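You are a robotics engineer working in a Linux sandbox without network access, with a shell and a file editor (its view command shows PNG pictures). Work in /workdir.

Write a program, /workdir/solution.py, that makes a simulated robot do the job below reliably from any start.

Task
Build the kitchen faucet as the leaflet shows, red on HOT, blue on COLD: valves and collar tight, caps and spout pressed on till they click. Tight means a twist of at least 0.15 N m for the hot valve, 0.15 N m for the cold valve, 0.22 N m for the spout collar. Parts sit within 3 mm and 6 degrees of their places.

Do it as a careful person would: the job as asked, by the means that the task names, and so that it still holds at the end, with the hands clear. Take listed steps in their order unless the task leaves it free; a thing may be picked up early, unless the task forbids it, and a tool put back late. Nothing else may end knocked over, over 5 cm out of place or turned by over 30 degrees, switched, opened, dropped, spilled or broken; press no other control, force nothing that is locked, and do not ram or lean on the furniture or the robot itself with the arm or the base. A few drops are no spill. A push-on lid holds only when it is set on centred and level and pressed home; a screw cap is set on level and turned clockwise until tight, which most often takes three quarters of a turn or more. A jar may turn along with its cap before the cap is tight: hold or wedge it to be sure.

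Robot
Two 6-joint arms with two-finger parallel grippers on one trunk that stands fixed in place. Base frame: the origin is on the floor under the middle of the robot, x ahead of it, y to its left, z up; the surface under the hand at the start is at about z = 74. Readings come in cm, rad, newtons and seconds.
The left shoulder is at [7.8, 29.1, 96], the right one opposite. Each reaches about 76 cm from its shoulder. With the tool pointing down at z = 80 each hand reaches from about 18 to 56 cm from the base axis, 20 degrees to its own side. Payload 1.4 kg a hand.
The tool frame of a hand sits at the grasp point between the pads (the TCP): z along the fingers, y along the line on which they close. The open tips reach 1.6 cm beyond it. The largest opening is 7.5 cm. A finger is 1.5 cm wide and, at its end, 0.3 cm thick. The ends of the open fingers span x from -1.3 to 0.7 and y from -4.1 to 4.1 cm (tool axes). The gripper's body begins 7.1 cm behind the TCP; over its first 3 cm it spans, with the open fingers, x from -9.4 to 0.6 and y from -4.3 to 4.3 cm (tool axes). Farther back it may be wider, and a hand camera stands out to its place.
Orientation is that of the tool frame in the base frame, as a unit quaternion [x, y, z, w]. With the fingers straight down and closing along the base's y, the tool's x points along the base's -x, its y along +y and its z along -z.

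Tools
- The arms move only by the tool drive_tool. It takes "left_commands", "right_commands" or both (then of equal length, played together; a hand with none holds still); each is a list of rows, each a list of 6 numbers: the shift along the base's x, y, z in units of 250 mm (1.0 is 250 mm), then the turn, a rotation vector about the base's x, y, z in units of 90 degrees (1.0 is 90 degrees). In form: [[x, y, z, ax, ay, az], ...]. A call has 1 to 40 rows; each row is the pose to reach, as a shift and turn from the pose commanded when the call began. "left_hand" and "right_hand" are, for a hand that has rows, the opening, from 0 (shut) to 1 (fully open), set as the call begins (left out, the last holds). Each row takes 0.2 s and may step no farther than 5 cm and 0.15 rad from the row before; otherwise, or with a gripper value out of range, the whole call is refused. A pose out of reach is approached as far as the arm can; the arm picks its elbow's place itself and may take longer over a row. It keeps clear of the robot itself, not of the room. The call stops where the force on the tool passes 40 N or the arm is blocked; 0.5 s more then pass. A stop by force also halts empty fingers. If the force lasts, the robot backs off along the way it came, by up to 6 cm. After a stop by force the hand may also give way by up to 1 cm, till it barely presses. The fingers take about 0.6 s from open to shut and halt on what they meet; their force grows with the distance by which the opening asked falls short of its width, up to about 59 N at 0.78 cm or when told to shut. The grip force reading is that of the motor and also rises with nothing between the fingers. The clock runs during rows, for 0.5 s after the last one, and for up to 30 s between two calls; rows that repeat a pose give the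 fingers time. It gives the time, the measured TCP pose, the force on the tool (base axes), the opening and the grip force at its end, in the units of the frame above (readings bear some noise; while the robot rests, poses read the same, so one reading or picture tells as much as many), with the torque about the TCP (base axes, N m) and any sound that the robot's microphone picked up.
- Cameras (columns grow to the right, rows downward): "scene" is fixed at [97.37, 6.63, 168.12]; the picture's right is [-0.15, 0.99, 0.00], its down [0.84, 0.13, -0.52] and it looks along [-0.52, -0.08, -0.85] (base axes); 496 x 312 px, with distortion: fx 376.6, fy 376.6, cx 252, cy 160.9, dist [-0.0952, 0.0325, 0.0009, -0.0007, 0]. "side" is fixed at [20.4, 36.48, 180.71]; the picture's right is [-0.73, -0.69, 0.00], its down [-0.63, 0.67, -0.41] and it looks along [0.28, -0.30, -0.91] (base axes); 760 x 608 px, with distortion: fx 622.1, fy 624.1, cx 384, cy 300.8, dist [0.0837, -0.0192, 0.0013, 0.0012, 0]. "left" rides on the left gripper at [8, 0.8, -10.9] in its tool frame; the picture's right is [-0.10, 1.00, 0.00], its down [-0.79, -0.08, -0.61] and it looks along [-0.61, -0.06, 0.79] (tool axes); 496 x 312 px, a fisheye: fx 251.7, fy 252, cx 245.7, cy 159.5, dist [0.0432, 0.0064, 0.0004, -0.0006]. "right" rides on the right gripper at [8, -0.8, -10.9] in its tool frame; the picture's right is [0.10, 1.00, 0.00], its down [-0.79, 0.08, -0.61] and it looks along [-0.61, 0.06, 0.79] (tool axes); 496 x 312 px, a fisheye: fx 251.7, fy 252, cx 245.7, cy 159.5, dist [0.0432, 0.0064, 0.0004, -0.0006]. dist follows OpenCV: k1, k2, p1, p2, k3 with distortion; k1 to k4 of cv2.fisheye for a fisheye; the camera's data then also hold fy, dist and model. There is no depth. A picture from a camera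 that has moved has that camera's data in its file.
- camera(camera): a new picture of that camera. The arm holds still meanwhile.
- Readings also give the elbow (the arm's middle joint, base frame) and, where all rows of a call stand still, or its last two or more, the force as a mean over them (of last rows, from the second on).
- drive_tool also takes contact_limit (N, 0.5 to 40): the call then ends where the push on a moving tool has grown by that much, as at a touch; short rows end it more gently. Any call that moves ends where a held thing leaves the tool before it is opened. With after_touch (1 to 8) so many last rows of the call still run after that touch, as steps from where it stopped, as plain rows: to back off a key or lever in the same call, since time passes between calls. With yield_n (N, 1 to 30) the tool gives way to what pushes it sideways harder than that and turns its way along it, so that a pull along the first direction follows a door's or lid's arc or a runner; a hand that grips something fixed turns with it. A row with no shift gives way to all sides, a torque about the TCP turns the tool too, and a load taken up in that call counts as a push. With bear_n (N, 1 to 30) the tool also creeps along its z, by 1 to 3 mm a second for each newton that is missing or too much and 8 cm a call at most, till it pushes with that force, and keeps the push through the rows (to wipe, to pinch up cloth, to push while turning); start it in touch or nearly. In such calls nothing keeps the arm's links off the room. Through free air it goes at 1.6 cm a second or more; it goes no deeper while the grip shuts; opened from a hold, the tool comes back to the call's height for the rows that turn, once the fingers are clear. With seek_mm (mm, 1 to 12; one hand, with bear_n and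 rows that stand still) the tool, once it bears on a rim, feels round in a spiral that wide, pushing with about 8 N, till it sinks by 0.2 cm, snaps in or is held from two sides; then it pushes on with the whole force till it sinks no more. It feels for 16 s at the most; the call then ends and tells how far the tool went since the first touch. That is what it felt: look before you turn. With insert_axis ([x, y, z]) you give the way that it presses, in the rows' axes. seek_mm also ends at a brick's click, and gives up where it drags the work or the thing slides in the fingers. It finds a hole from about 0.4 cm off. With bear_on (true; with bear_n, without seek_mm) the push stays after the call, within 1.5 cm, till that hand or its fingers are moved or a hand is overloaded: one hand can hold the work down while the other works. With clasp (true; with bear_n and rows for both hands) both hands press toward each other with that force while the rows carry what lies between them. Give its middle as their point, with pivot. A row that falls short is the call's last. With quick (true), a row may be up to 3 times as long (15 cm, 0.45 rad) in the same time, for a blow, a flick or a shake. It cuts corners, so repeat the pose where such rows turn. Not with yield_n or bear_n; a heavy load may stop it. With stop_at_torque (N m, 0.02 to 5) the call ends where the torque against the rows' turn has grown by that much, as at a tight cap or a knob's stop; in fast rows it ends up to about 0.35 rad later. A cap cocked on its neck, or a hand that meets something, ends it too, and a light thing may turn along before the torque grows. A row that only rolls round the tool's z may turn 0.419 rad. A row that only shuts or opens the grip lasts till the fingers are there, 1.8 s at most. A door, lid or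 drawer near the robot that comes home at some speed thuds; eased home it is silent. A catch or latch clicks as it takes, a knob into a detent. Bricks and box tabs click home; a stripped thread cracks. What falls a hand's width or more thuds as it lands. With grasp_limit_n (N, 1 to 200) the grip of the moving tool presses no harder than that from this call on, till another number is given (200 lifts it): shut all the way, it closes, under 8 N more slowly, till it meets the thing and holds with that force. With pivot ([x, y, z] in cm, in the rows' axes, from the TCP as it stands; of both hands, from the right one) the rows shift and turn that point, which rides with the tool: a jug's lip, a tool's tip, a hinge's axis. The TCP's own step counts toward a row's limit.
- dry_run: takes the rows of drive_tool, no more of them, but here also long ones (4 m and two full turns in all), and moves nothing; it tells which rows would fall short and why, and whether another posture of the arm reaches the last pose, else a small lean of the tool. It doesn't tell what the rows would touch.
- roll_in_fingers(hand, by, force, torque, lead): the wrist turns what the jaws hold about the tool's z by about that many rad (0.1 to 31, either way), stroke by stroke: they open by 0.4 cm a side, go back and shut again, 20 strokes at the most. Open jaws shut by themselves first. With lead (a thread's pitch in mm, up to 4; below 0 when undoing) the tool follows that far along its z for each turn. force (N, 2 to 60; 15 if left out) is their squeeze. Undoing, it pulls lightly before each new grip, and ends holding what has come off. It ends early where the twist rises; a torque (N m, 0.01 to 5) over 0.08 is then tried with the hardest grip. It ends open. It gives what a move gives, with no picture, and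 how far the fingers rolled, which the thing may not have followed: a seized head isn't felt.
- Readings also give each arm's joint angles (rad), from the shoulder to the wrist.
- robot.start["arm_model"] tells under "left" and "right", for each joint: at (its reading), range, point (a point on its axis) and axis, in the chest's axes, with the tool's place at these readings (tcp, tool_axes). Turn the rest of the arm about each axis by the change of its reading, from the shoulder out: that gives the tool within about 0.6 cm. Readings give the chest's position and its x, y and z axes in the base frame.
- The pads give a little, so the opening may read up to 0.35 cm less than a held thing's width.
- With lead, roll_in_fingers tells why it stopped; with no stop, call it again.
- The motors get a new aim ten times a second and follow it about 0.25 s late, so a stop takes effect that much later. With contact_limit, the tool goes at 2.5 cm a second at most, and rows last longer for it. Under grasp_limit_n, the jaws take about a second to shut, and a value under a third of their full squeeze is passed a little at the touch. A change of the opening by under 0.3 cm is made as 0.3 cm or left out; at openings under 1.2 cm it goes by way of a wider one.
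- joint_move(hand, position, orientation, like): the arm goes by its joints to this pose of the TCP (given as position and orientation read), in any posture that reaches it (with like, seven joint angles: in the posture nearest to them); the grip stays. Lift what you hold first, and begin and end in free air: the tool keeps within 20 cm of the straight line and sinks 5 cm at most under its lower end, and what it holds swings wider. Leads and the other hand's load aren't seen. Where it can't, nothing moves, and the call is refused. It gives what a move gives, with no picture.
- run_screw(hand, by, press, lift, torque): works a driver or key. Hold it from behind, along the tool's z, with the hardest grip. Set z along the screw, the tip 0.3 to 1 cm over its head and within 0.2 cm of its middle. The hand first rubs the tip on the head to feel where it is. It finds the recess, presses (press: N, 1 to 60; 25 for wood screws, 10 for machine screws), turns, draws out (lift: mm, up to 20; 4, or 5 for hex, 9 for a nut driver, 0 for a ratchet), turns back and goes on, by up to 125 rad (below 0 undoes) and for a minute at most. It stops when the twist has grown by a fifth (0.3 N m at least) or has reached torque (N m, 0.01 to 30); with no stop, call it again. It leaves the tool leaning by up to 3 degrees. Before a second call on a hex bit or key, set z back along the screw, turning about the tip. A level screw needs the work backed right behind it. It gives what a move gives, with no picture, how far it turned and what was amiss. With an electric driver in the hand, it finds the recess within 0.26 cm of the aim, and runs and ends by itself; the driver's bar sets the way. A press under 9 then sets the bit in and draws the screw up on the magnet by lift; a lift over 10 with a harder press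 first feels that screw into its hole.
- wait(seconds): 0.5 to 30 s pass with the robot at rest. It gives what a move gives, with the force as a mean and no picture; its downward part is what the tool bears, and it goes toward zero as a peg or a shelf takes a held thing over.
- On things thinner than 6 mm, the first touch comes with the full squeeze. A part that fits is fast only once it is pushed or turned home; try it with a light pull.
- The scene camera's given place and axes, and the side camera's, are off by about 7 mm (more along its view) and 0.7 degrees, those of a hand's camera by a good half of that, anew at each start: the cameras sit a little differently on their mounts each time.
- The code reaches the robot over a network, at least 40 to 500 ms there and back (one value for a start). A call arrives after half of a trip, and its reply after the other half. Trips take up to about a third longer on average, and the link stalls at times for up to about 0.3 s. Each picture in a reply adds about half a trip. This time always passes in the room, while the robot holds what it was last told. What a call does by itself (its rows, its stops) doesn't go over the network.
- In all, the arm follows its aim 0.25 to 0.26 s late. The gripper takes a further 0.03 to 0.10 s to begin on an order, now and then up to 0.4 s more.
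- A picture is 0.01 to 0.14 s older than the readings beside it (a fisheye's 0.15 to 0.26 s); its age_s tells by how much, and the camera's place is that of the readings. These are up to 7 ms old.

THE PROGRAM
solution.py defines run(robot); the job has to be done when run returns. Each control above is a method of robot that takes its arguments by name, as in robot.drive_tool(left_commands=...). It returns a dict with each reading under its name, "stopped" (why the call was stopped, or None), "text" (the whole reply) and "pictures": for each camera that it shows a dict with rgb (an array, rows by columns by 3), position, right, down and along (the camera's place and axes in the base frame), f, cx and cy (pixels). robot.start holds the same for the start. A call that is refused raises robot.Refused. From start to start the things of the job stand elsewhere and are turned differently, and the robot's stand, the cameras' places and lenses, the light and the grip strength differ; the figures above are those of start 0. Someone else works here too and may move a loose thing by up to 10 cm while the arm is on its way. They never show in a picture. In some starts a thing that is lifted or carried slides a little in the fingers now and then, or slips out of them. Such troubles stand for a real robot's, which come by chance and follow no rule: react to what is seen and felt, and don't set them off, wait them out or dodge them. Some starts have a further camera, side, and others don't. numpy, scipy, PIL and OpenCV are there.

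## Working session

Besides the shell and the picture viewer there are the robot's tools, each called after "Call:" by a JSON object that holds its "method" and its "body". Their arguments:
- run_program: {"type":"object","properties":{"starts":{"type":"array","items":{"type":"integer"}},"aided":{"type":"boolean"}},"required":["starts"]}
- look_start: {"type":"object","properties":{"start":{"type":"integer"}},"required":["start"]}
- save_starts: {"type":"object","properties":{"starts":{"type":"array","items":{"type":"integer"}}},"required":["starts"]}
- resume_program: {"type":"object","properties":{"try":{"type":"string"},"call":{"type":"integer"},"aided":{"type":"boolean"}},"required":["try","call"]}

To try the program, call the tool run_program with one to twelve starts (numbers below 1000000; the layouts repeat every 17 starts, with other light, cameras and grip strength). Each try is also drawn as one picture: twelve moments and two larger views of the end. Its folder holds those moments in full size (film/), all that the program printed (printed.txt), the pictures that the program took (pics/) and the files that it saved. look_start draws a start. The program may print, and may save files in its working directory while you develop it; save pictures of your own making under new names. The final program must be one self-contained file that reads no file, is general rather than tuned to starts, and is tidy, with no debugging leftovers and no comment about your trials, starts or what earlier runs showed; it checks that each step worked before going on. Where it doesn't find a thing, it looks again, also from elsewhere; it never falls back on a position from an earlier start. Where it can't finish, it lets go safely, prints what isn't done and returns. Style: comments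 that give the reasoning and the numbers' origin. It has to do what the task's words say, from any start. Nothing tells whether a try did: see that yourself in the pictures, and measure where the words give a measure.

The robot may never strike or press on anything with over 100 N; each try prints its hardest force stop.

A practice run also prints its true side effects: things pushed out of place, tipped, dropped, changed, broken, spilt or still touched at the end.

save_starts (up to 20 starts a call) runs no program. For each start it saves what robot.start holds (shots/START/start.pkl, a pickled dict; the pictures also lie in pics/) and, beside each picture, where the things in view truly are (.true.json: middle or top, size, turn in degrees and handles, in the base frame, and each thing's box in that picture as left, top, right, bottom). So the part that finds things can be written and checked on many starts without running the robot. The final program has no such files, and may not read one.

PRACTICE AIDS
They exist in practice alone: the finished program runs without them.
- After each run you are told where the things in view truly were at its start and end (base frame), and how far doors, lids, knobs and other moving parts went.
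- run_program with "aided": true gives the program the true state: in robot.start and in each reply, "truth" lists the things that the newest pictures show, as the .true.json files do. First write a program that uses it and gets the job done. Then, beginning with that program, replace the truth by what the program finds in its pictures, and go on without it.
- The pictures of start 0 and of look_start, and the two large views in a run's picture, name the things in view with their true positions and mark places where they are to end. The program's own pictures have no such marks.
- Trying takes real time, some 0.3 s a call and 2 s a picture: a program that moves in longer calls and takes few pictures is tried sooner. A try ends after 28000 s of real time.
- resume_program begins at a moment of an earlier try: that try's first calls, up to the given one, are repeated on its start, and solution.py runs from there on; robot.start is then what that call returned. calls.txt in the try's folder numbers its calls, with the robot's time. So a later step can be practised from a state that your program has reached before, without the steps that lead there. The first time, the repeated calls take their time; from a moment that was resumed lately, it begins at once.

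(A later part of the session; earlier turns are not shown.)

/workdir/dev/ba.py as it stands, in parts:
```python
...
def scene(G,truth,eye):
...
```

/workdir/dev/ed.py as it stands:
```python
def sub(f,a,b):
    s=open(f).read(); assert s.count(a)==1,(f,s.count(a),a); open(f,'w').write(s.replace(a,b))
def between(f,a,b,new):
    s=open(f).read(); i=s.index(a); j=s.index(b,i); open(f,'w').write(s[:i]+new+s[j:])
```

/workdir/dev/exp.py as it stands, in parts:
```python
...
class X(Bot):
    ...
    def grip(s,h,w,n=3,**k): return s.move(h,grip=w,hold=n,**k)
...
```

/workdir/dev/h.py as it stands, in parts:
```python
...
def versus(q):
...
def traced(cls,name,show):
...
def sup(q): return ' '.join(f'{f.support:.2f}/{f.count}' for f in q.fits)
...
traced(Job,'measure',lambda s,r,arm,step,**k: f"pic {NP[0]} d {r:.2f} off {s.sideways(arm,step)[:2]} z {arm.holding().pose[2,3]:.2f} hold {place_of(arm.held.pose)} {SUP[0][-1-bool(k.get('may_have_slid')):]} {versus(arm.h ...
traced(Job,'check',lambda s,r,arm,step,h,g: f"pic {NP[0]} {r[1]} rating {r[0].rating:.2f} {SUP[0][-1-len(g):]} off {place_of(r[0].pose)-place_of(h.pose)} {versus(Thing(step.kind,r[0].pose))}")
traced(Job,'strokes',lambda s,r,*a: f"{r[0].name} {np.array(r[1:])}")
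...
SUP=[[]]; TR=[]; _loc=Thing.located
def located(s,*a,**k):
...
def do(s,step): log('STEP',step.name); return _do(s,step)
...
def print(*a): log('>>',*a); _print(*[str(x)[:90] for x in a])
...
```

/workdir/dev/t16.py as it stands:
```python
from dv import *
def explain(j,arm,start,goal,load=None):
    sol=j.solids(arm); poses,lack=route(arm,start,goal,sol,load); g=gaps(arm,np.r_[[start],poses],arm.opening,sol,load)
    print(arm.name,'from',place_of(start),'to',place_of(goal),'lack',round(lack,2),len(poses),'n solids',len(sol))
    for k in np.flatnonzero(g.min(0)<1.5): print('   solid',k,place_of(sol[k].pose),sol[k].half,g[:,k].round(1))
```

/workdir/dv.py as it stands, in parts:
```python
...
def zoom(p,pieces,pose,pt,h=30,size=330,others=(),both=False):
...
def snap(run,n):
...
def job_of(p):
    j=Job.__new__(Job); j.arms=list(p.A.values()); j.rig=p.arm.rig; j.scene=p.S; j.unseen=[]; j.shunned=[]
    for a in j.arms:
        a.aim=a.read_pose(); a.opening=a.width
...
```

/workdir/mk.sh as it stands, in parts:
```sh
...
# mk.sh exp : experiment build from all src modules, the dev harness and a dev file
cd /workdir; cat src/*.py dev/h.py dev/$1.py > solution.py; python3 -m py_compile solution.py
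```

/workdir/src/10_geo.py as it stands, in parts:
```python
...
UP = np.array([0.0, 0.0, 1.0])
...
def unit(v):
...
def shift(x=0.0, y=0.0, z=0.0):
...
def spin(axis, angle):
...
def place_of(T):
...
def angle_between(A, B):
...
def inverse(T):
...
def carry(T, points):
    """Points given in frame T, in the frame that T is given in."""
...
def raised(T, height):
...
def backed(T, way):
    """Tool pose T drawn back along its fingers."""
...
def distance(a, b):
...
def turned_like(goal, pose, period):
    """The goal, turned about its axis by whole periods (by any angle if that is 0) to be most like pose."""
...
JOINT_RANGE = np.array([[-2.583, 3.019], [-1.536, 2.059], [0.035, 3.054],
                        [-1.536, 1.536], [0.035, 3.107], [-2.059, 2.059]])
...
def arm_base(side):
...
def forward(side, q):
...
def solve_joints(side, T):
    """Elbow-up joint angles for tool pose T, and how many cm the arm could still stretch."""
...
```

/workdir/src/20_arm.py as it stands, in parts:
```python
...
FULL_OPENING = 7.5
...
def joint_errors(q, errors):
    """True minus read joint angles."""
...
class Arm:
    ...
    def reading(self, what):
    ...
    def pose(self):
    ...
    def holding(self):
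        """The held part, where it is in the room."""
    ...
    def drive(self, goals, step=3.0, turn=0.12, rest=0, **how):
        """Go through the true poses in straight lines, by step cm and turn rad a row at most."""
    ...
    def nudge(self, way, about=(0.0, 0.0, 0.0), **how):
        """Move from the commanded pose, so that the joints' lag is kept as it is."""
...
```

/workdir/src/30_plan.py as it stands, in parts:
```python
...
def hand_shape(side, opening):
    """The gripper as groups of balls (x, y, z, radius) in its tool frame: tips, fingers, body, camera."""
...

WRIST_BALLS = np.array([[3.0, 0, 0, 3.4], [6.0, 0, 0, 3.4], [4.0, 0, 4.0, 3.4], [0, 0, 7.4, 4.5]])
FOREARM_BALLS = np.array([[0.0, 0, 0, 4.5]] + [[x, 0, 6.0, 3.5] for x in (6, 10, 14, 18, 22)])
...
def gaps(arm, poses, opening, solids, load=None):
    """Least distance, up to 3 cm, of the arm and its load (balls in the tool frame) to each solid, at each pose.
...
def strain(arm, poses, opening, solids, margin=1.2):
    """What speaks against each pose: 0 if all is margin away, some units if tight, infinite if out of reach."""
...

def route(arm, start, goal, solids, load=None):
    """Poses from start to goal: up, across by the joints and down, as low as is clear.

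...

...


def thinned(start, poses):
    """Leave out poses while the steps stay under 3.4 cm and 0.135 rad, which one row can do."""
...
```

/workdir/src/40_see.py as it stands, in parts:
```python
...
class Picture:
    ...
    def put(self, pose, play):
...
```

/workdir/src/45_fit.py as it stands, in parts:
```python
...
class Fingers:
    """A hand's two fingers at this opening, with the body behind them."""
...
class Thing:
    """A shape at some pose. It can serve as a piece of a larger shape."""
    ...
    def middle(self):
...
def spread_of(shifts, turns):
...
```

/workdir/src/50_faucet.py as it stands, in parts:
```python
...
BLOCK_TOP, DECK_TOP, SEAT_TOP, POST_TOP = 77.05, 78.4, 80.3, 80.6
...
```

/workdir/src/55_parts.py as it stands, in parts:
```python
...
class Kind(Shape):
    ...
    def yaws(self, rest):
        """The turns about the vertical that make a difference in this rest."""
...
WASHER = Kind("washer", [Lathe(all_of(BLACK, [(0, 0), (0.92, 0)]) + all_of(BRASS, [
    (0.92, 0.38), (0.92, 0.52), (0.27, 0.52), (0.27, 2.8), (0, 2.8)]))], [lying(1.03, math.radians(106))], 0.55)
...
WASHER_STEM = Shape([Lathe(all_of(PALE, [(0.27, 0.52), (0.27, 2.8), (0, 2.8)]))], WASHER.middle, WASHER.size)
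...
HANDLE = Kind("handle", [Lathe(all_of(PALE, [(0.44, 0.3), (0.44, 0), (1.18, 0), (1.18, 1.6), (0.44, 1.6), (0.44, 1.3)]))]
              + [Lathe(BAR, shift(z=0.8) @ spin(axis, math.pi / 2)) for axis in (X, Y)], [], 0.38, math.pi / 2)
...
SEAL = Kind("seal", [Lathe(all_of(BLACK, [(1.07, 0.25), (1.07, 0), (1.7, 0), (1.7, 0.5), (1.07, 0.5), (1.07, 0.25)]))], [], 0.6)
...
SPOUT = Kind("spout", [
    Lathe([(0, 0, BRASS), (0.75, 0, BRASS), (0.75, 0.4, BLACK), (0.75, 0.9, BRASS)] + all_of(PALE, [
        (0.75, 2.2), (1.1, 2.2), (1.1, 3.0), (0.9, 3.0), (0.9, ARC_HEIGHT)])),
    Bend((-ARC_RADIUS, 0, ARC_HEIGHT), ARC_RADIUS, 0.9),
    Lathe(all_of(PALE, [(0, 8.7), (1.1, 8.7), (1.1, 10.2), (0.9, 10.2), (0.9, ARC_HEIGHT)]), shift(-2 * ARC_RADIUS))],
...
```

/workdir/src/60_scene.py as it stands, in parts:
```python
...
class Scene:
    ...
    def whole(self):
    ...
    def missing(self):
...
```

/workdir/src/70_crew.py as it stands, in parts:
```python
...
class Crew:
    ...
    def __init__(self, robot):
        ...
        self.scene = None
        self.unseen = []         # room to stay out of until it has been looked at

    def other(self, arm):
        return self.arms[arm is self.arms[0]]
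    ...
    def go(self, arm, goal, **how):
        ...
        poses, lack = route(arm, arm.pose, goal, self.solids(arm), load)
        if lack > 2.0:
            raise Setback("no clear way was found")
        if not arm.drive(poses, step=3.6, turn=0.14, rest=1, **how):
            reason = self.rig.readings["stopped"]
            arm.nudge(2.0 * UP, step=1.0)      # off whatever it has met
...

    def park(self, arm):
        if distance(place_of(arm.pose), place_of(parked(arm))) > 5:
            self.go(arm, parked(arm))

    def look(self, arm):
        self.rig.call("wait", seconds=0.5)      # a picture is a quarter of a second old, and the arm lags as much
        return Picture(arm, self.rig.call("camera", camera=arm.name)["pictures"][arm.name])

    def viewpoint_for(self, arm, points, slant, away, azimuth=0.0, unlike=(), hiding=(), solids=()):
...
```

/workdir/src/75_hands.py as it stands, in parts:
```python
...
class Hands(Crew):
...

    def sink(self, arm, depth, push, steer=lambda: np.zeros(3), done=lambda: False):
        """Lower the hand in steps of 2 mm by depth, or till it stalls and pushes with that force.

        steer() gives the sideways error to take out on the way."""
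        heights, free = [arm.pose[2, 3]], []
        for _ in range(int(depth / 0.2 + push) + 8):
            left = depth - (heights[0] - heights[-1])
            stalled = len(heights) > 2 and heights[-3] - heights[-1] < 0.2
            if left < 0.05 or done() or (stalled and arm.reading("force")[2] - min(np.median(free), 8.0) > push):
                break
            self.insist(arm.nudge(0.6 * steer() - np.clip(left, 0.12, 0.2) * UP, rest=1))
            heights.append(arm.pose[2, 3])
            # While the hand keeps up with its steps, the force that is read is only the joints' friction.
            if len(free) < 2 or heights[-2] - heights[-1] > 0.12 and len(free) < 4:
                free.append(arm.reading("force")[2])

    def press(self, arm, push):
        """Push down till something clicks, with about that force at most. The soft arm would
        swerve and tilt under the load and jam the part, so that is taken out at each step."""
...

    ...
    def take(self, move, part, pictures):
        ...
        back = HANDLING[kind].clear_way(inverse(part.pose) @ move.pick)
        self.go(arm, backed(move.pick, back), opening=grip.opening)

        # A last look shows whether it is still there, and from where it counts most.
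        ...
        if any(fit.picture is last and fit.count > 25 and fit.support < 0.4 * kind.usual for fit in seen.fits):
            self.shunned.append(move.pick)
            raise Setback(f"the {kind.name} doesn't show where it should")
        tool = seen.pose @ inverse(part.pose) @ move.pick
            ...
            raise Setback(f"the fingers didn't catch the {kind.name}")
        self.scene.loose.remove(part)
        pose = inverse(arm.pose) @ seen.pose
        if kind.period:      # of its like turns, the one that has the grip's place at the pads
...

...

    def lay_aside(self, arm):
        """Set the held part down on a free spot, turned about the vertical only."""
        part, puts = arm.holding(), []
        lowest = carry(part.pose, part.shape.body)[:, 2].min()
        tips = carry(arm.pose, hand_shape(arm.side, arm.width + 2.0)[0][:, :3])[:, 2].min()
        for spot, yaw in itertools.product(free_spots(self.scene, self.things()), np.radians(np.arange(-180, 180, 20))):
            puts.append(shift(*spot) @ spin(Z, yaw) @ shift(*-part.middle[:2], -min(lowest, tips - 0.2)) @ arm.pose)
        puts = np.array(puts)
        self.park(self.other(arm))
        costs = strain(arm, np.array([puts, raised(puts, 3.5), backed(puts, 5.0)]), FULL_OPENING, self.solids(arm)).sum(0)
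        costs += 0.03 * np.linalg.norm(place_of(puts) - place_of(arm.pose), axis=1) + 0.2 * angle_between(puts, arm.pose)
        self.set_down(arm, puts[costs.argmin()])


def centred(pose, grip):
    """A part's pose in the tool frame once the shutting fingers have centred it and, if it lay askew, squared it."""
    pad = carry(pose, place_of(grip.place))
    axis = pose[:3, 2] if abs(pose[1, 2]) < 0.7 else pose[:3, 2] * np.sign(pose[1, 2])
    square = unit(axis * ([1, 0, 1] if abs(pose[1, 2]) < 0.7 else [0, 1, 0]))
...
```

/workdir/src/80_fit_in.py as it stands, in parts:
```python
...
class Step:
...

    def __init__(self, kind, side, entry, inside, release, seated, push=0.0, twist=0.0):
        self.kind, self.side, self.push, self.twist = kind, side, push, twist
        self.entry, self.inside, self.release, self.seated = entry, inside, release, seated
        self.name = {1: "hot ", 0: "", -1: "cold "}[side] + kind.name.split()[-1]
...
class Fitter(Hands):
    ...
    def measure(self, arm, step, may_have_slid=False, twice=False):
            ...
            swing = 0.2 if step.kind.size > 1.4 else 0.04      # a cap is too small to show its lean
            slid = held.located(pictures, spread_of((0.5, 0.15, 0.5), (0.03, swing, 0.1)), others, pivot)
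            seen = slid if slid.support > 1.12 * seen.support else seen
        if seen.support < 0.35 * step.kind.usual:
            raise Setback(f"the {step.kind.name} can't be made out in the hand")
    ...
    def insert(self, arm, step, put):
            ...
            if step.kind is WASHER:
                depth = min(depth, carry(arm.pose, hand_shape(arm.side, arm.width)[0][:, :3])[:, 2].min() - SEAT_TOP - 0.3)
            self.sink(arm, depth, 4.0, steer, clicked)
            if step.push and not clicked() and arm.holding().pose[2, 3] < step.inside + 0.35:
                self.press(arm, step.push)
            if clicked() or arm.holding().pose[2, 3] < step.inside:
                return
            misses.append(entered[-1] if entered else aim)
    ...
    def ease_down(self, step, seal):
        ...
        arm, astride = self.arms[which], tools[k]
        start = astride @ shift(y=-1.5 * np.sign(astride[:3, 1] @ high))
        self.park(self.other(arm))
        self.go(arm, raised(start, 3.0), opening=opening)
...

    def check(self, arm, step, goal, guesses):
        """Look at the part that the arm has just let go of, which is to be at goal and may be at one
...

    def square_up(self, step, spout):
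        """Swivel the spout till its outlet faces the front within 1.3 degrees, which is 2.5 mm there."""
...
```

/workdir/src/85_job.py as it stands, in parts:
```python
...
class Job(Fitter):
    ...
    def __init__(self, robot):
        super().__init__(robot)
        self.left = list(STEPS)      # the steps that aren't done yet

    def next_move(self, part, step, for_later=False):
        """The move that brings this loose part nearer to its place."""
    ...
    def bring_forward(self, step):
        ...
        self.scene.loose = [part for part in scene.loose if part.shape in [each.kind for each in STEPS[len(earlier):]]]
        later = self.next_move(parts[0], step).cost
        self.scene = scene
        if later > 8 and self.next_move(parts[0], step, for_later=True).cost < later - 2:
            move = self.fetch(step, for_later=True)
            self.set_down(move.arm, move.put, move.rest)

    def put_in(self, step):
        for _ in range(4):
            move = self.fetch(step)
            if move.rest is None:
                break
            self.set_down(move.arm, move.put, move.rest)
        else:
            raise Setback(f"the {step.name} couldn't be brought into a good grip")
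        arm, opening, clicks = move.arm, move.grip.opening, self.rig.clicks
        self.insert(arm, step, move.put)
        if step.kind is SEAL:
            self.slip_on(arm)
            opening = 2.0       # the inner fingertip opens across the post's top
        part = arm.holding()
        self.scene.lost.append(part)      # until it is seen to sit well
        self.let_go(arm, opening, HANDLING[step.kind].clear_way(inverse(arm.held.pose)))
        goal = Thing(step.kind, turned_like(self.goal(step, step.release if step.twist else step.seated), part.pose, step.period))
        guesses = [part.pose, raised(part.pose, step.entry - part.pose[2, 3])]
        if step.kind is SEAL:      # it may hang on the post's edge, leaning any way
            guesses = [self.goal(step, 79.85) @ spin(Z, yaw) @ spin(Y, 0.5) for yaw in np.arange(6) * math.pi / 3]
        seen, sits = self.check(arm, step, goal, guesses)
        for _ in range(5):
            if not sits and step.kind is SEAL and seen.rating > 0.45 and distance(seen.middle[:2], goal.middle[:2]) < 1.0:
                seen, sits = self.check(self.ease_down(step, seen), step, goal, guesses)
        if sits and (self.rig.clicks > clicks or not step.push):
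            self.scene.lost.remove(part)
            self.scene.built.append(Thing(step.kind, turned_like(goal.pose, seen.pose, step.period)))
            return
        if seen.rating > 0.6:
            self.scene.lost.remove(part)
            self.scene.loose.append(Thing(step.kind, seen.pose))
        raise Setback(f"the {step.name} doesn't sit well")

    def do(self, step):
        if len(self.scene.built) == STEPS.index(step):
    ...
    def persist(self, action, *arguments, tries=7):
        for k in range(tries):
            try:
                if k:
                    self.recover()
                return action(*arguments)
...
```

```bash
cd /workdir && rm -rf src_old1 src_old2 src_old3 && cp -r src src_old7 && python3 - <<'E'
exec(open('dev/ed.py').read())
between('src/30_plan.py','def route(arm','def thinned','''def detours(arm, start, goal, laden):
    """Lists of poses that a way from start to goal may pass, the plainest first."""
    def lifted(T, height, reach=99):
        out = place_of(T)[:2] - arm_base(arm.side)[:2]
        return shift(*-unit(out) * max(0.0, np.linalg.norm(out) - reach), max(0.0, height - T[2, 3])) @ T

    if laden:       # a load stays low till it is near its goal, so that it can't fall far
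        back = (place_of(start) - place_of(goal)) * [1, 1, 0]
        near = shift(*unit(back) * min(np.linalg.norm(back), 11.0)) @ goal
        for height in np.arange(start[2, 3], goal[2, 3] - 2.0, 2.0):
            yield [lifted(start, height), raised(near, height - near[2, 3]), near]
    # Up, across and down; where that isn't enough, the arm is drawn in and the hand drawn back as well.
    for back, reach, height in itertools.product((0.0, 6.0), (99, 40, 28), (0, 81, 85, 89, 93, 98, 104, 112)):
        first, last = backed(start, back), backed(goal, back)
        yield [first, lifted(first, height, reach), lifted(last, height, reach), last]


def route(arm, start, goal, solids, load=None):
    """Poses from start to goal along the first detour that is clear, or else the clearest one,
    and how much room is lacking on it (cm). Between its corners the joints turn evenly."""
    limits = (JOINT_RANGE + [0.06, -0.06]).T
    best = None
    for detour in detours(arm, start, goal, load is not None):
        corners = solve_joints(arm.side, np.array([start] + detour + [goal]))[0]
        corners[1:-1] = [np.clip(q, *limits + joint_errors(q, arm.errors)) for q in corners[1:-1]]
        legs = [np.linspace(a, b, 2 + int(np.abs(b - a).max() / 0.04))[1:] for a, b in zip(corners, corners[1:])]
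        poses = forward(arm.side, np.concatenate(legs))
        gap = gaps(arm, np.r_[poses, [start, goal]], arm.opening, solids, load)
        # The ends may be tight; the need for room grows with the distance from them.
        needs = [np.minimum(tight, 0.5) + 0.3 * (np.linalg.norm(place_of(poses) - place_of(T), axis=1)
                                                 + 10 * angle_between(T, poses))[:, None] for T, tight in zip((start, goal), gap[-2:])]
        lack = (np.minimum(np.minimum(*needs), 2.2) - gap[:-2]).max()
        lack += 5 * max(0.0, (np.minimum(gap[-2:].min(0), 0.4) - gap[:-2]).max() - 0.2)      # a touch is worse still
        if best is None or lack < best[1] - 0.1:
            best = poses, lack
        if lack < 0.1:
            break
    return thinned(start, best[0]), best[1]


''')
sub('src/70_crew.py','''until it has been looked at
''','''until it has been looked at
        self.daring = 0.0        # how much tighter than usual a way may be, once wider ones have failed
''')
sub('src/70_crew.py','''        if lack > 2.0:
            raise Setback("no clear way was found")
        if not arm.drive(poses, step=3.6, turn=0.14, rest=1, **how):
''','''        if lack > 2.0 + self.daring:
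            raise Setback("no clear way was found")
        if not arm.drive(poses, step=3.6 if load is None and lack < 1.0 else 1.8, turn=0.14, rest=1, **how):
''')
sub('src/70_crew.py','''        if distance(place_of(arm.pose), place_of(parked(arm))) > 5:
            self.go(arm, parked(arm))
''','''        if distance(place_of(arm.pose), place_of(parked(arm))) > 5:
            try:
                self.go(arm, parked(arm))
            except Setback:      # the other arm may have to make way first
                self.go(self.other(arm), parked(self.other(arm)))
                self.go(arm, parked(arm))
''')
# hands
between('src/75_hands.py','    def sink(self','    def press(self','''    def sink(self, arm, depth, push, steer=lambda: np.zeros(3), done=lambda: False):
        """Lower the hand in steps of 2 mm by depth, or till it stalls and pushes with that force.
        Tells whether it got that deep freely. steer() gives the sideways error to take out on the way."""
        heights, free = [arm.pose[2, 3]], []
        for _ in range(int(depth / 0.2 + push) + 8):
            left = depth - (heights[0] - heights[-1])
            stalled = len(heights) > 2 and heights[-3] - heights[-1] < 0.2
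            force = arm.reading("force")[2] - min(np.median(free or [8.0]), 8.0)
            if left < 0.05 or done() or force > (push if stalled else push + 12):
                return left < 0.05 and force < push / 2
            self.insist(arm.nudge(0.6 * steer() - np.clip(left, 0.12, 0.2) * UP, rest=1))
            heights.append(arm.pose[2, 3])
            # While the hand keeps up with its steps, the force that is read is only the joints' friction.
            if len(free) < 2 or heights[-2] - heights[-1] > 0.12 and len(free) < 4:
                free.append(arm.reading("force")[2])
        return False

''')
sub('src/75_hands.py','''        self.go(arm, backed(move.pick, back), opening=grip.opening)
''','''        self.shunned.append(move.pick)      # unless it turns out well
        self.go(arm, backed(move.pick, back), opening=grip.opening)
''')
s=open('src/75_hands.py').read().replace('            self.shunned.append(move.pick)\n',''); open('src/75_hands.py','w').write(s)
sub('src/75_hands.py','''        self.scene.loose.remove(part)
''','''        self.shunned.pop()
        self.scene.loose.remove(part)
''')
between('src/75_hands.py','    def lay_aside(self','def centred','''    def lay_aside(self, arm):
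        """Set the held part down on a free spot; it is tipped only as far as the hand needs to reach the table."""
        spots, puts, costs = free_spots(self.scene, self.things()), [], []
        for tip in (0.0, -0.35, 0.35, -0.7, 0.7):
            tool = arm.pose @ spin(Y, tip)
            part = Thing(arm.held.shape, tool @ arm.held.pose)
            lowest = min(carry(part.pose, part.shape.body)[:, 2].min(), lowest_tip(arm.side, arm.width + 2.0, tool) - 0.2)
            for spot, yaw in itertools.product(spots, np.radians(np.arange(-180, 180, 20))):
                puts.append(shift(*spot) @ spin(Z, yaw) @ shift(*-part.middle[:2], -lowest) @ tool)
                costs.append(6 * abs(tip))
        puts = np.array(puts)
        self.park(self.other(arm))
        costs += strain(arm, np.array([puts, raised(puts, 3.5), backed(puts, 5.0)]), FULL_OPENING, self.solids(arm)).sum(0)
        costs += 0.03 * np.linalg.norm(place_of(puts) - place_of(arm.pose), axis=1) + 0.2 * angle_between(puts, arm.pose)
        self.set_down(arm, puts[costs.argmin()])


''')
sub('src/30_plan.py','''WRIST_BALLS = ''','''def lowest_tip(side, opening, tool):
    """The height of the fingertips' lowest corner."""
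    return carry(tool, hand_shape(side, opening)[0][:, :3])[:, 2].min()


WRIST_BALLS = ''')
# fit_in
sub('src/80_fit_in.py','carry(arm.pose, hand_shape(arm.side, arm.width)[0][:, :3])[:, 2].min() - SEAT_TOP - 0.3)','lowest_tip(arm.side, arm.width, arm.pose) - SEAT_TOP - 0.3)')
sub('src/80_fit_in.py','            self.sink(arm, depth, 4.0, steer, clicked)\n','            freely = self.sink(arm, depth, 4.0, steer, clicked)\n')
sub('src/80_fit_in.py','''            if clicked() or arm.holding().pose[2, 3] < step.inside:
''','''            if clicked() or arm.holding().pose[2, 3] < (step.entry - 0.2 if freely else step.inside):
''')
sub('src/80_fit_in.py','''            slid = held.located(pictures, spread_of((0.5, 0.15, 0.5), (0.03, swing, 0.1)), others, pivot)
            seen = slid if slid.support > 1.12 * seen.support else seen
''','''            for slide in [(0, 0, 0), (0, 0, 0.9), (0.8, 0, 0.4), (-0.8, 0, 0.4), (0, 0, -0.9)]:
                slid = Thing(step.kind, arm.pose @ shift(*slide) @ arm.held.pose).located(
                    pictures, spread_of((0.5, 0.15, 0.5), (0.03, swing, 0.1)), others, pivot)
                seen = slid if slid.support > 1.12 * seen.support else seen
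                if seen.support > 0.6 * step.kind.usual:
                    break
''')
sub('src/80_fit_in.py','''        start = astride @ shift(y=-1.5 * np.sign(astride[:3, 1] @ high))
''','''        # The wiping finger starts over the ring's hole, which lies the farther out the steeper it hangs.
        top = (carry(seal.pose, SEAL.middle) - place_of(self.goal(step, 0))) @ high + 1.385 * seal.pose[2, 2]
        start = astride @ shift(y=min(top - 2.7, -1.5) * np.sign(astride[:3, 1] @ high))
''')
between('src/80_fit_in.py','    def check(self','    def square_up','''    def perches(self, step, pose):
        """Where a part may be that has been let go over its place, turned like pose, or in any way if that is None."""
        if step.kind is SEAL:      # it may hang on the post's edge, leaning any way, a little or steeply
            return [self.goal(step, 80.0) @ spin(Z, yaw) @ shift(out) @ spin(Y, lean) @ shift(*-SEAL.middle)
                    for out, lean in ((0.1, 0.45), (0.7, 0.95)) for yaw in np.arange(6) * math.pi / 3]
        if pose is not None:
            return [pose, raised(pose, step.entry - pose[2, 3])]
        return [self.goal(step, height) @ spin(Z, yaw) for height in (step.release, step.entry) for yaw in step.kind.yaws(np.eye(4))[::2]]

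    def check(self, arm, step, pose=None):
        """Look at the place of this step, over which the arm has just let go of a part at this pose,
        if one is given. Returns the part as it is seen, and whether it sits in its place."""
        goal = Thing(step.kind, self.goal(step, step.release if step.twist else step.seated))
        goal.pose = turned_like(goal.pose, goal.pose if pose is None else pose, step.period)
        in_place, guesses = Thing(WASHER_STEM if step.kind is WASHER else step.kind, goal.pose), self.perches(step, pose)
        for close in (False, True)[pose is None:]:
            if close:
                self.unseen = solids_of([goal] + [Thing(step.kind, guess) for guess in guesses])
                pictures, others = self.try_looks(arm, [(goal.middle, 0.5, 17 + step.kind.size, {"azimuth": a}) for a in (-0.6, 0.6)]), []
                self.unseen = []
            else:
                pictures, others = [self.look(arm), self.look(self.other(arm))], [Fingers(arm.width, arm.pose)]
            pictures = [self.anchored(picture, step, others + [goal]) for picture in pictures]
            others = others + [self.scene.whole()]
            seated = in_place.located(pictures, spread_of(0.1, 0.03), others)
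            astray = max((Thing(step.kind, guess).located(pictures, spread_of(0.4, 0.15), others) for guess in guesses),
                         key=lambda part: part.support)
            seen = astray if astray.support > 1.2 * seated.support else seated
            seen.rating = seen.support / step.kind.usual
            # The task allows 3 mm and 6 degrees.
            askew = angle_between(seen.pose, turned_like(goal.pose, seen.pose, step.period))
            if seen.rating > 0.5 and distance(seen.middle, goal.middle) < 0.35 and askew < (0.09 if step.kind is HANDLE else 0.2):
                return seen, True
        return seen, False

''')
between('src/85_job.py','        later = self.next_move','    def do(self','''        later = self.next_move(parts[0], step).cost
        self.scene = scene
        if later > 3 and self.next_move(parts[0], step, for_later=True).cost < later - 0.5:
            move = self.fetch(step, for_later=True)
            self.set_down(move.arm, move.put, move.rest)

    def put_in(self, step):
        # A part that has fallen from the hand and isn't found nearby may have fallen onto its place.
        again, self.current = self.current is step, step
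        nearest = min(self.arms, key=lambda arm: distance(arm_base(arm.side), place_of(self.goal(step, 0))))
        if again and step.kind in self.scene.missing() and self.confirm(nearest, step):
            return
        for _ in range(4):
            move = self.fetch(step)
            if move.rest is None:
                break
            self.set_down(move.arm, move.put, move.rest)
        else:
            raise Setback(f"the {step.name} couldn't be brought into a good grip")
        arm, opening, clicks = move.arm, move.grip.opening, self.rig.clicks
        self.insert(arm, step, move.put)
        if step.kind is SEAL:
            self.slip_on(arm)
            opening = 2.0       # the inner fingertip opens across the post's top
        part = arm.holding()
        self.scene.lost.append(part)      # until it is seen again
        self.let_go(arm, opening, HANDLING[step.kind].clear_way(inverse(arm.held.pose)))
        if not self.confirm(arm, step, part.pose, self.rig.clicks > clicks):
            raise Setback(f"the {step.name} doesn't sit well")

    def confirm(self, arm, step, pose=None, clicked=False):
        """Whether this step's part is built in. If it is seen at its place but isn't, it counts as loose."""
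        seen, sits = self.check(arm, step, pose)
        for _ in range(7):
            if not sits and step.kind is SEAL and seen.rating > 0.45 and distance(seen.middle, place_of(self.goal(step, 79.6))) < 1.5:
                seen, sits = self.check(self.ease_down(step, seen), step, seen.pose)
        built = sits and (clicked or not step.push)
        if built:
            height = step.release if step.twist else step.seated
            self.scene.built.append(Thing(step.kind, turned_like(self.goal(step, height), seen.pose, step.period)))
        elif seen.rating > 0.6:
            self.scene.loose.append(Thing(step.kind, seen.pose))
        self.scene.lost = [part for part in self.scene.lost if part.shape in self.scene.missing()]
        return built

''')
sub('src/85_job.py','''aren't done yet
''','''aren't done yet
        self.current = None          # the one that was last taken up
''')
sub('src/85_job.py','''        for k in range(tries):
            try:
''','''        for k in range(tries):
            self.daring = 1.5 * max(k - 1, 0)
            try:
''')
s=open('dev/h.py').read()
s=s.replace('''traced(Job,'check',lambda s,r,arm,step,h,g: f"pic {NP[0]} {r[1]} rating {r[0].rating:.2f} {SUP[0][-1-len(g):]} off {place_of(r[0].pose)-place_of(h.pose)} {versus(Thing(step.kind,r[0].pose))}")''','''traced(Job,'check',lambda s,r,arm,step,p=None: f"pic {NP[0]} {'BLIND ' if p is None else ''}{r[1]} rating {r[0].rating:.2f} {sup(r[0])} off {place_of(r[0].pose)-place_of(s.goal(step,step.release if step.twist else step.seated))} {versus(Thing(step.kind,r[0].pose))}")''')
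open('dev/h.py','w').write(s)
s=open('dv.py').read().replace("j.unseen=[]; j.shunned=[]\n","j.unseen=[]; j.shunned=[]; j.daring=0; j.current=None\n"); open('dv.py','w').write(s)
E
grep -n "def turned_like" -A10 src/10_geo.py; grep -n "def unit" -A3 src/10_geo.py; python3 - <<'E'
exec(open('dev/t16.py').read())
n=int(sorted(glob.glob('runs/028_start25/snap*'))[-1][-8:-4]); p=snap('028_start25',n); j=job_of(p)
R=j.arms[1]; t=time.time(); explain(j,R,R.pose,parked(R)); print(time.time()-t)
n=int(sorted(glob.glob('runs/028_start26/snap*'))[-1][-8:-4]); p=snap('028_start26',n); j=job_of(p)
q=j.candidates(STEPS[10])[0]; m=j.next_move(q,STEPS[10]); print(m.cost)
back=HANDLING[SEAL].clear_way(inverse(q.pose)@m.pick); m.arm.opening=7.5; explain(j,m.arm,m.arm.pose,backed(m.pick,back))
# steep seal
for run,ns in (('028_start17',(167,168)),('028_start17',(171,172)),('028_start27',(152,153)),('028_start32',(145,146)),('028_start18',(211,212))):
    P=[snap(run,n) for n in ns]; j=job_of(P[0]); j.try_looks=lambda *a: P
    t=time.time(); seen,sits=j.check(j.arms[0],STEPS[10]); tt=[t for t in P[0].truth if 'seal' in t['name']][0]
    print(run,ns,sits,round(seen.rating,2),carry(inverse(P[0].G),seen.middle)-tt['centre'],round(math.degrees(math.acos(seen.pose[2,2]))),tt['tilt'],round(time.time()-t,1))
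# in-hand cap
P=[snap('028_start21',n) for n in (159,160)]; j=job_of(P[0]); it=iter(P); j.look=lambda a: next(it)
a=j.arms[0]; print(j.measure(a,STEPS[8],may_have_slid=True),carry(inverse(P[0].G),a.holding().middle))
j.park=lambda a:None; j.set_down=lambda arm,put: print(place_of(put),math.degrees(math.acos(-put[2,2])),strain(arm,put[None],4,j.solids(arm))); t=time.time(); j.lay_aside(a); print(time.time()-t)
E
```

```text
103:def turned_like(goal, pose, period):
104-    """The goal, turned about its axis by whole periods (by any angle if that is 0) to be most like pose."""
105-    relative = inverse(goal) @ pose
106-    angle = math.atan2(relative[1, 0] - relative[0, 1], relative[0, 0] + relative[1, 1])
107-    return goal @ spin(Z, angle - (wrap(angle, period) if period else 0.0))
108-
109-
110-DOWN = np.diag([-1.0, 1.0, -1.0, 1.0])
111-
112-
113-def pointing(azimuth, tilt):
22:def unit(v):
23-    v = np.asarray(v, float)
24-    return v / (np.linalg.norm(v, axis=-1, keepdims=True) + 1e-12)
25-
right from [ 31.92 -22.48  96.22] to [ 25. -33. 103.] lack 0.27 23 n solids 44
   solid 41 [ 31.46 -12.27 111.05] [9.   5.5  9.25] [1.  3.  3.  3.  3.  3.  3.  3.  3.  2.7 2.1 1.9 2.1 2.6 3.  3.  3.  3.  3.  3.  3.  3.  3.  3. ]
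0.5679492950439453
5.20076205613441
right from [53.05  4.06 88.24] to [63.72 -1.75 78.12] lack 2.34 18 n solids 45
   solid 4 [53.16  6.59 75.53] [ 5.   15.    1.52] [3.  3.  3.  3.  3.  3.  3.  3.  3.  3.  3.  3.  3.  3.  3.  3.  3.  2.3 1.4]
   solid 7 [53.47 -3.56 79.35] [1.61 1.61 0.95] [3.  3.  3.  3.  3.  3.  3.  3.  3.  3.  3.  3.  3.  3.  3.  3.  3.  2.1 1.2]
   solid 27 [53.47 -3.56 80.2 ] [0.99 0.99 1.4 ] [3.  3.  3.  3.  3.  3.  3.  3.  3.  3.  3.  3.  3.  3.  3.  3.  3.  1.7 1.3]
   solid 30 [53.47 -3.56 81.35] [1.5  1.5  1.85] [3.  3.  3.  3.  3.  3.  3.  3.  3.  3.  3.  3.  3.  3.  3.  3.  2.7 1.  0.8]
   solid 33 [53.47 -3.56 81.  ] [2.16 2.16 2.6 ] [3.  3.  3.  3.  3.  3.  3.  3.  3.  3.  3.  3.  3.  3.  3.  3.  1.9 0.4 0.1]
   solid 35 [53.47 -3.56 84.4 ] [2.93 2.93 0.8 ] [3.  3.  3.  3.  3.  3.  3.  3.  3.  3.  3.  3.  3.  3.  3.  2.8 0.3 0.3 0.7]
028_start17 (167, 168) False 0.94 [ 0.12  0.28 -0.06] 55 56 1.4
028_start17 (171, 172) False 0.69 [ 0.86  0.95 -0.54] 65 56 1.4
028_start27 (152, 153) False 0.83 [ 0.01  0.08 -0.17] 52 55 1.4
028_start32 (145, 146) False 0.72 [ 0.81 -0.14  0.57] 50 45 1.3
028_start18 (211, 212) False 1.0 [-0.   -0.03 -0.01] 26 26 1.4
1.0754210878329893 [43.13 15.34 88.85]
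[35.12 29.84 76.23] 39.11635632584632 [0.]
0.06557416915893555
```

```bash
cd /workdir && python3 - <<'E'
exec(open('dev/ed.py').read())
sub('src/80_fit_in.py','for out, lean in ((0.1, 0.45), (0.7, 0.95)) for yaw in np.arange(6) * math.pi / 3]','for out, lean, count in ((0.1, 0.45, 6), (0.7, 0.95, 12)) for yaw in np.arange(count) * 2 * math.pi / count]')
sub('src/85_job.py','''        built = sits and (clicked or not step.push)
        if built:
            height = step.release if step.twist else step.seated
            self.scene.built.append(Thing(step.kind, turned_like(self.goal(step, height), seen.pose, step.period)))
''','''        goal = self.goal(step, step.rests_at)
        # Only its click tells that a pressed part is home, and that is believed unless the part shows elsewhere.
        built = clicked and (seen.rating < 0.6 or distance(place_of(seen.pose), place_of(goal)) < 0.8) if step.push else sits
        if built:
            self.scene.built.append(Thing(step.kind, turned_like(goal, seen.pose, 0.0)))
''')
sub('src/80_fit_in.py','self.goal(step, step.release if step.twist else step.seated))','self.goal(step, step.rests_at))')
sub('src/80_fit_in.py','''release, seated
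        self.name''','''release, seated
        self.rests_at = release if twist else seated      # once it is let go
        self.name''')
sub('src/80_fit_in.py','''            if seen.rating > 0.5 and distance(seen.middle, goal.middle) < 0.35 and askew < (0.09 if step.kind is HANDLE else 0.2):
''','''            off = distance(place_of(seen.pose), place_of(goal.pose)) if step.kind is SPOUT else distance(seen.middle, goal.middle)
            if seen.rating > 0.5 and off < 0.35 and askew < (0.09 if step.kind is HANDLE else 0.2):
''')
E
cat > dev/t17.py <<'E'
from dv import *
ims=[]
for run,ns in (('028_start17',(167,168)),('028_start17',(171,172)),('028_start27',(152,153)),('028_start32',(145,146)),('028_start18',(211,212))):
    P=[snap(run,n) for n in ns]; j=job_of(P[0]); j.try_looks=lambda *a: P
    t=time.time(); seen,sits=j.check(j.arms[0],STEPS[10]); tt=[t for t in P[0].truth if 'seal' in t['name']][0]
    print(run,ns,sits,round(seen.rating,2),carry(inverse(P[0].G),seen.middle)-tt['centre'],round(math.degrees(math.acos(seen.pose[2,2]))),tt['tilt'],round(time.time()-t,1))
    ims+=[zoom(f.picture,SEAL.pieces,f.pose,place_of(j.goal(STEPS[10],80)),h=50,size=250) for f in seen.fits]
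save(grid(ims,5),'s')
E
python3 - < dev/t17.py
```

```text
028_start17 (167, 168) False 0.94 [ 0.12  0.28 -0.06] 55 56 1.9
028_start17 (171, 172) False 0.84 [-0.    0.07 -0.03] 55 56 1.8
028_start27 (152, 153) False 0.84 [ 0.02  0.02 -0.11] 55 55 1.9
028_start32 (145, 146) False 0.72 [-0.1  -0.16  0.11] 49 45 1.9
028_start18 (211, 212) False 1.0 [-0.   -0.03 -0.01] 26 26 1.9
```

View /workdir/v/s.png

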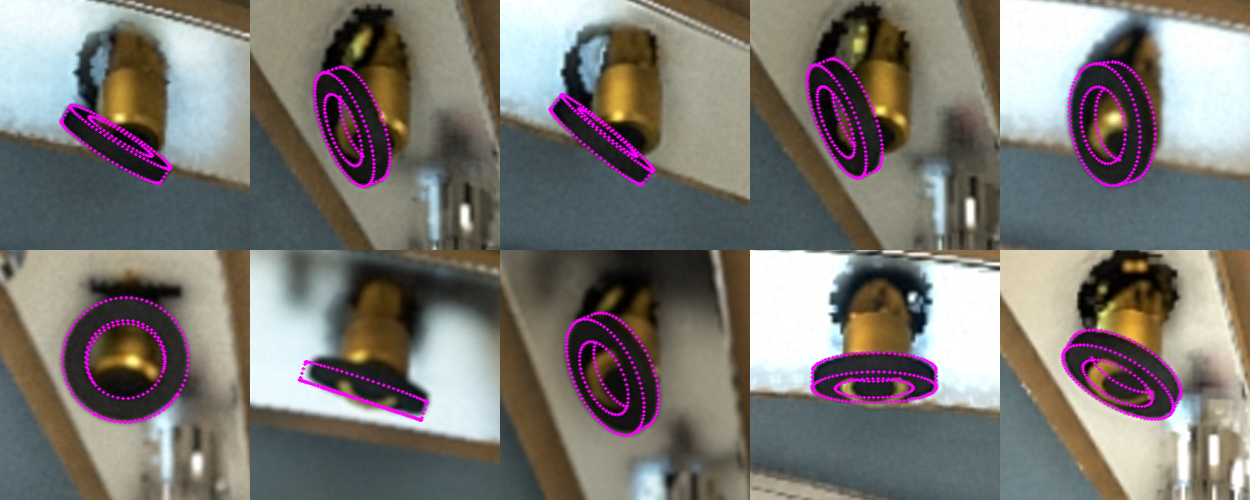

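```bash
cd /workdir && wc -l src/*.py && ls dev runs | head -120
```

```text
   170 src/10_geo.py
   152 src/20_arm.py
   167 src/30_plan.py
    95 src/40_see.py
   384 src/45_fit.py
    83 src/50_faucet.py
   106 src/55_parts.py
   219 src/60_scene.py
   223 src/65_grips.py
   224 src/70_crew.py
   139 src/75_hands.py
   317 src/80_fit_in.py
   169 src/85_job.py
  2448 total
dev:
ba.py
base.py
bias.py
col.py
col2.py
col3.py
e1.py
e2.py
e3.py
e4.py
e5.py
e6.py
ed.py
em.py
exp.py
f1.py
f2.py
f3.py
f4.py
f5.py
f6.py
f7.py
fing.py
fing2.py
g1.py
g2.py
g3.py
g4.py
g5.py
h.py
lay.py
p1.py
p2.py
p3.py
p4.py
par.sh
prof.py
prof2.py
rec.py
t1.py
t10.py
t11.py
t12.py
t13.py
t14.py
t15.py
t16.py
t17.py
t2.py
t3.py
t4.py
t5.py
t6.py
t7.py
t8.py
t9.py
x.py

runs:
002_start4
003_start0
004_start0
005_start8
006_start0
006_start3
006_start5
007_start4
008_start8
009_start0
010_start8
011_start8
012_start8
013_start8
014_start8
015_start8
016_start8
017_start8
018_start0
018_start1
018_start10
018_start11
018_start2
018_start3
018_start4
018_start5
018_start6
018_start7
018_start8
018_start9
019_start3
019_start4
020_start3
020_start4
021_start3
022_start3
023_start1
023_start2
023_start3
023_start4
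024_start0
024_start1
024_start10
024_start3
024_start5
024_start6
025_start0
025_start1
025_start10
025_start2
025_start3
025_start4
025_start5
025_start6
026_start0
026_start1
026_start10
026_start2
026_start3
026_start4
```

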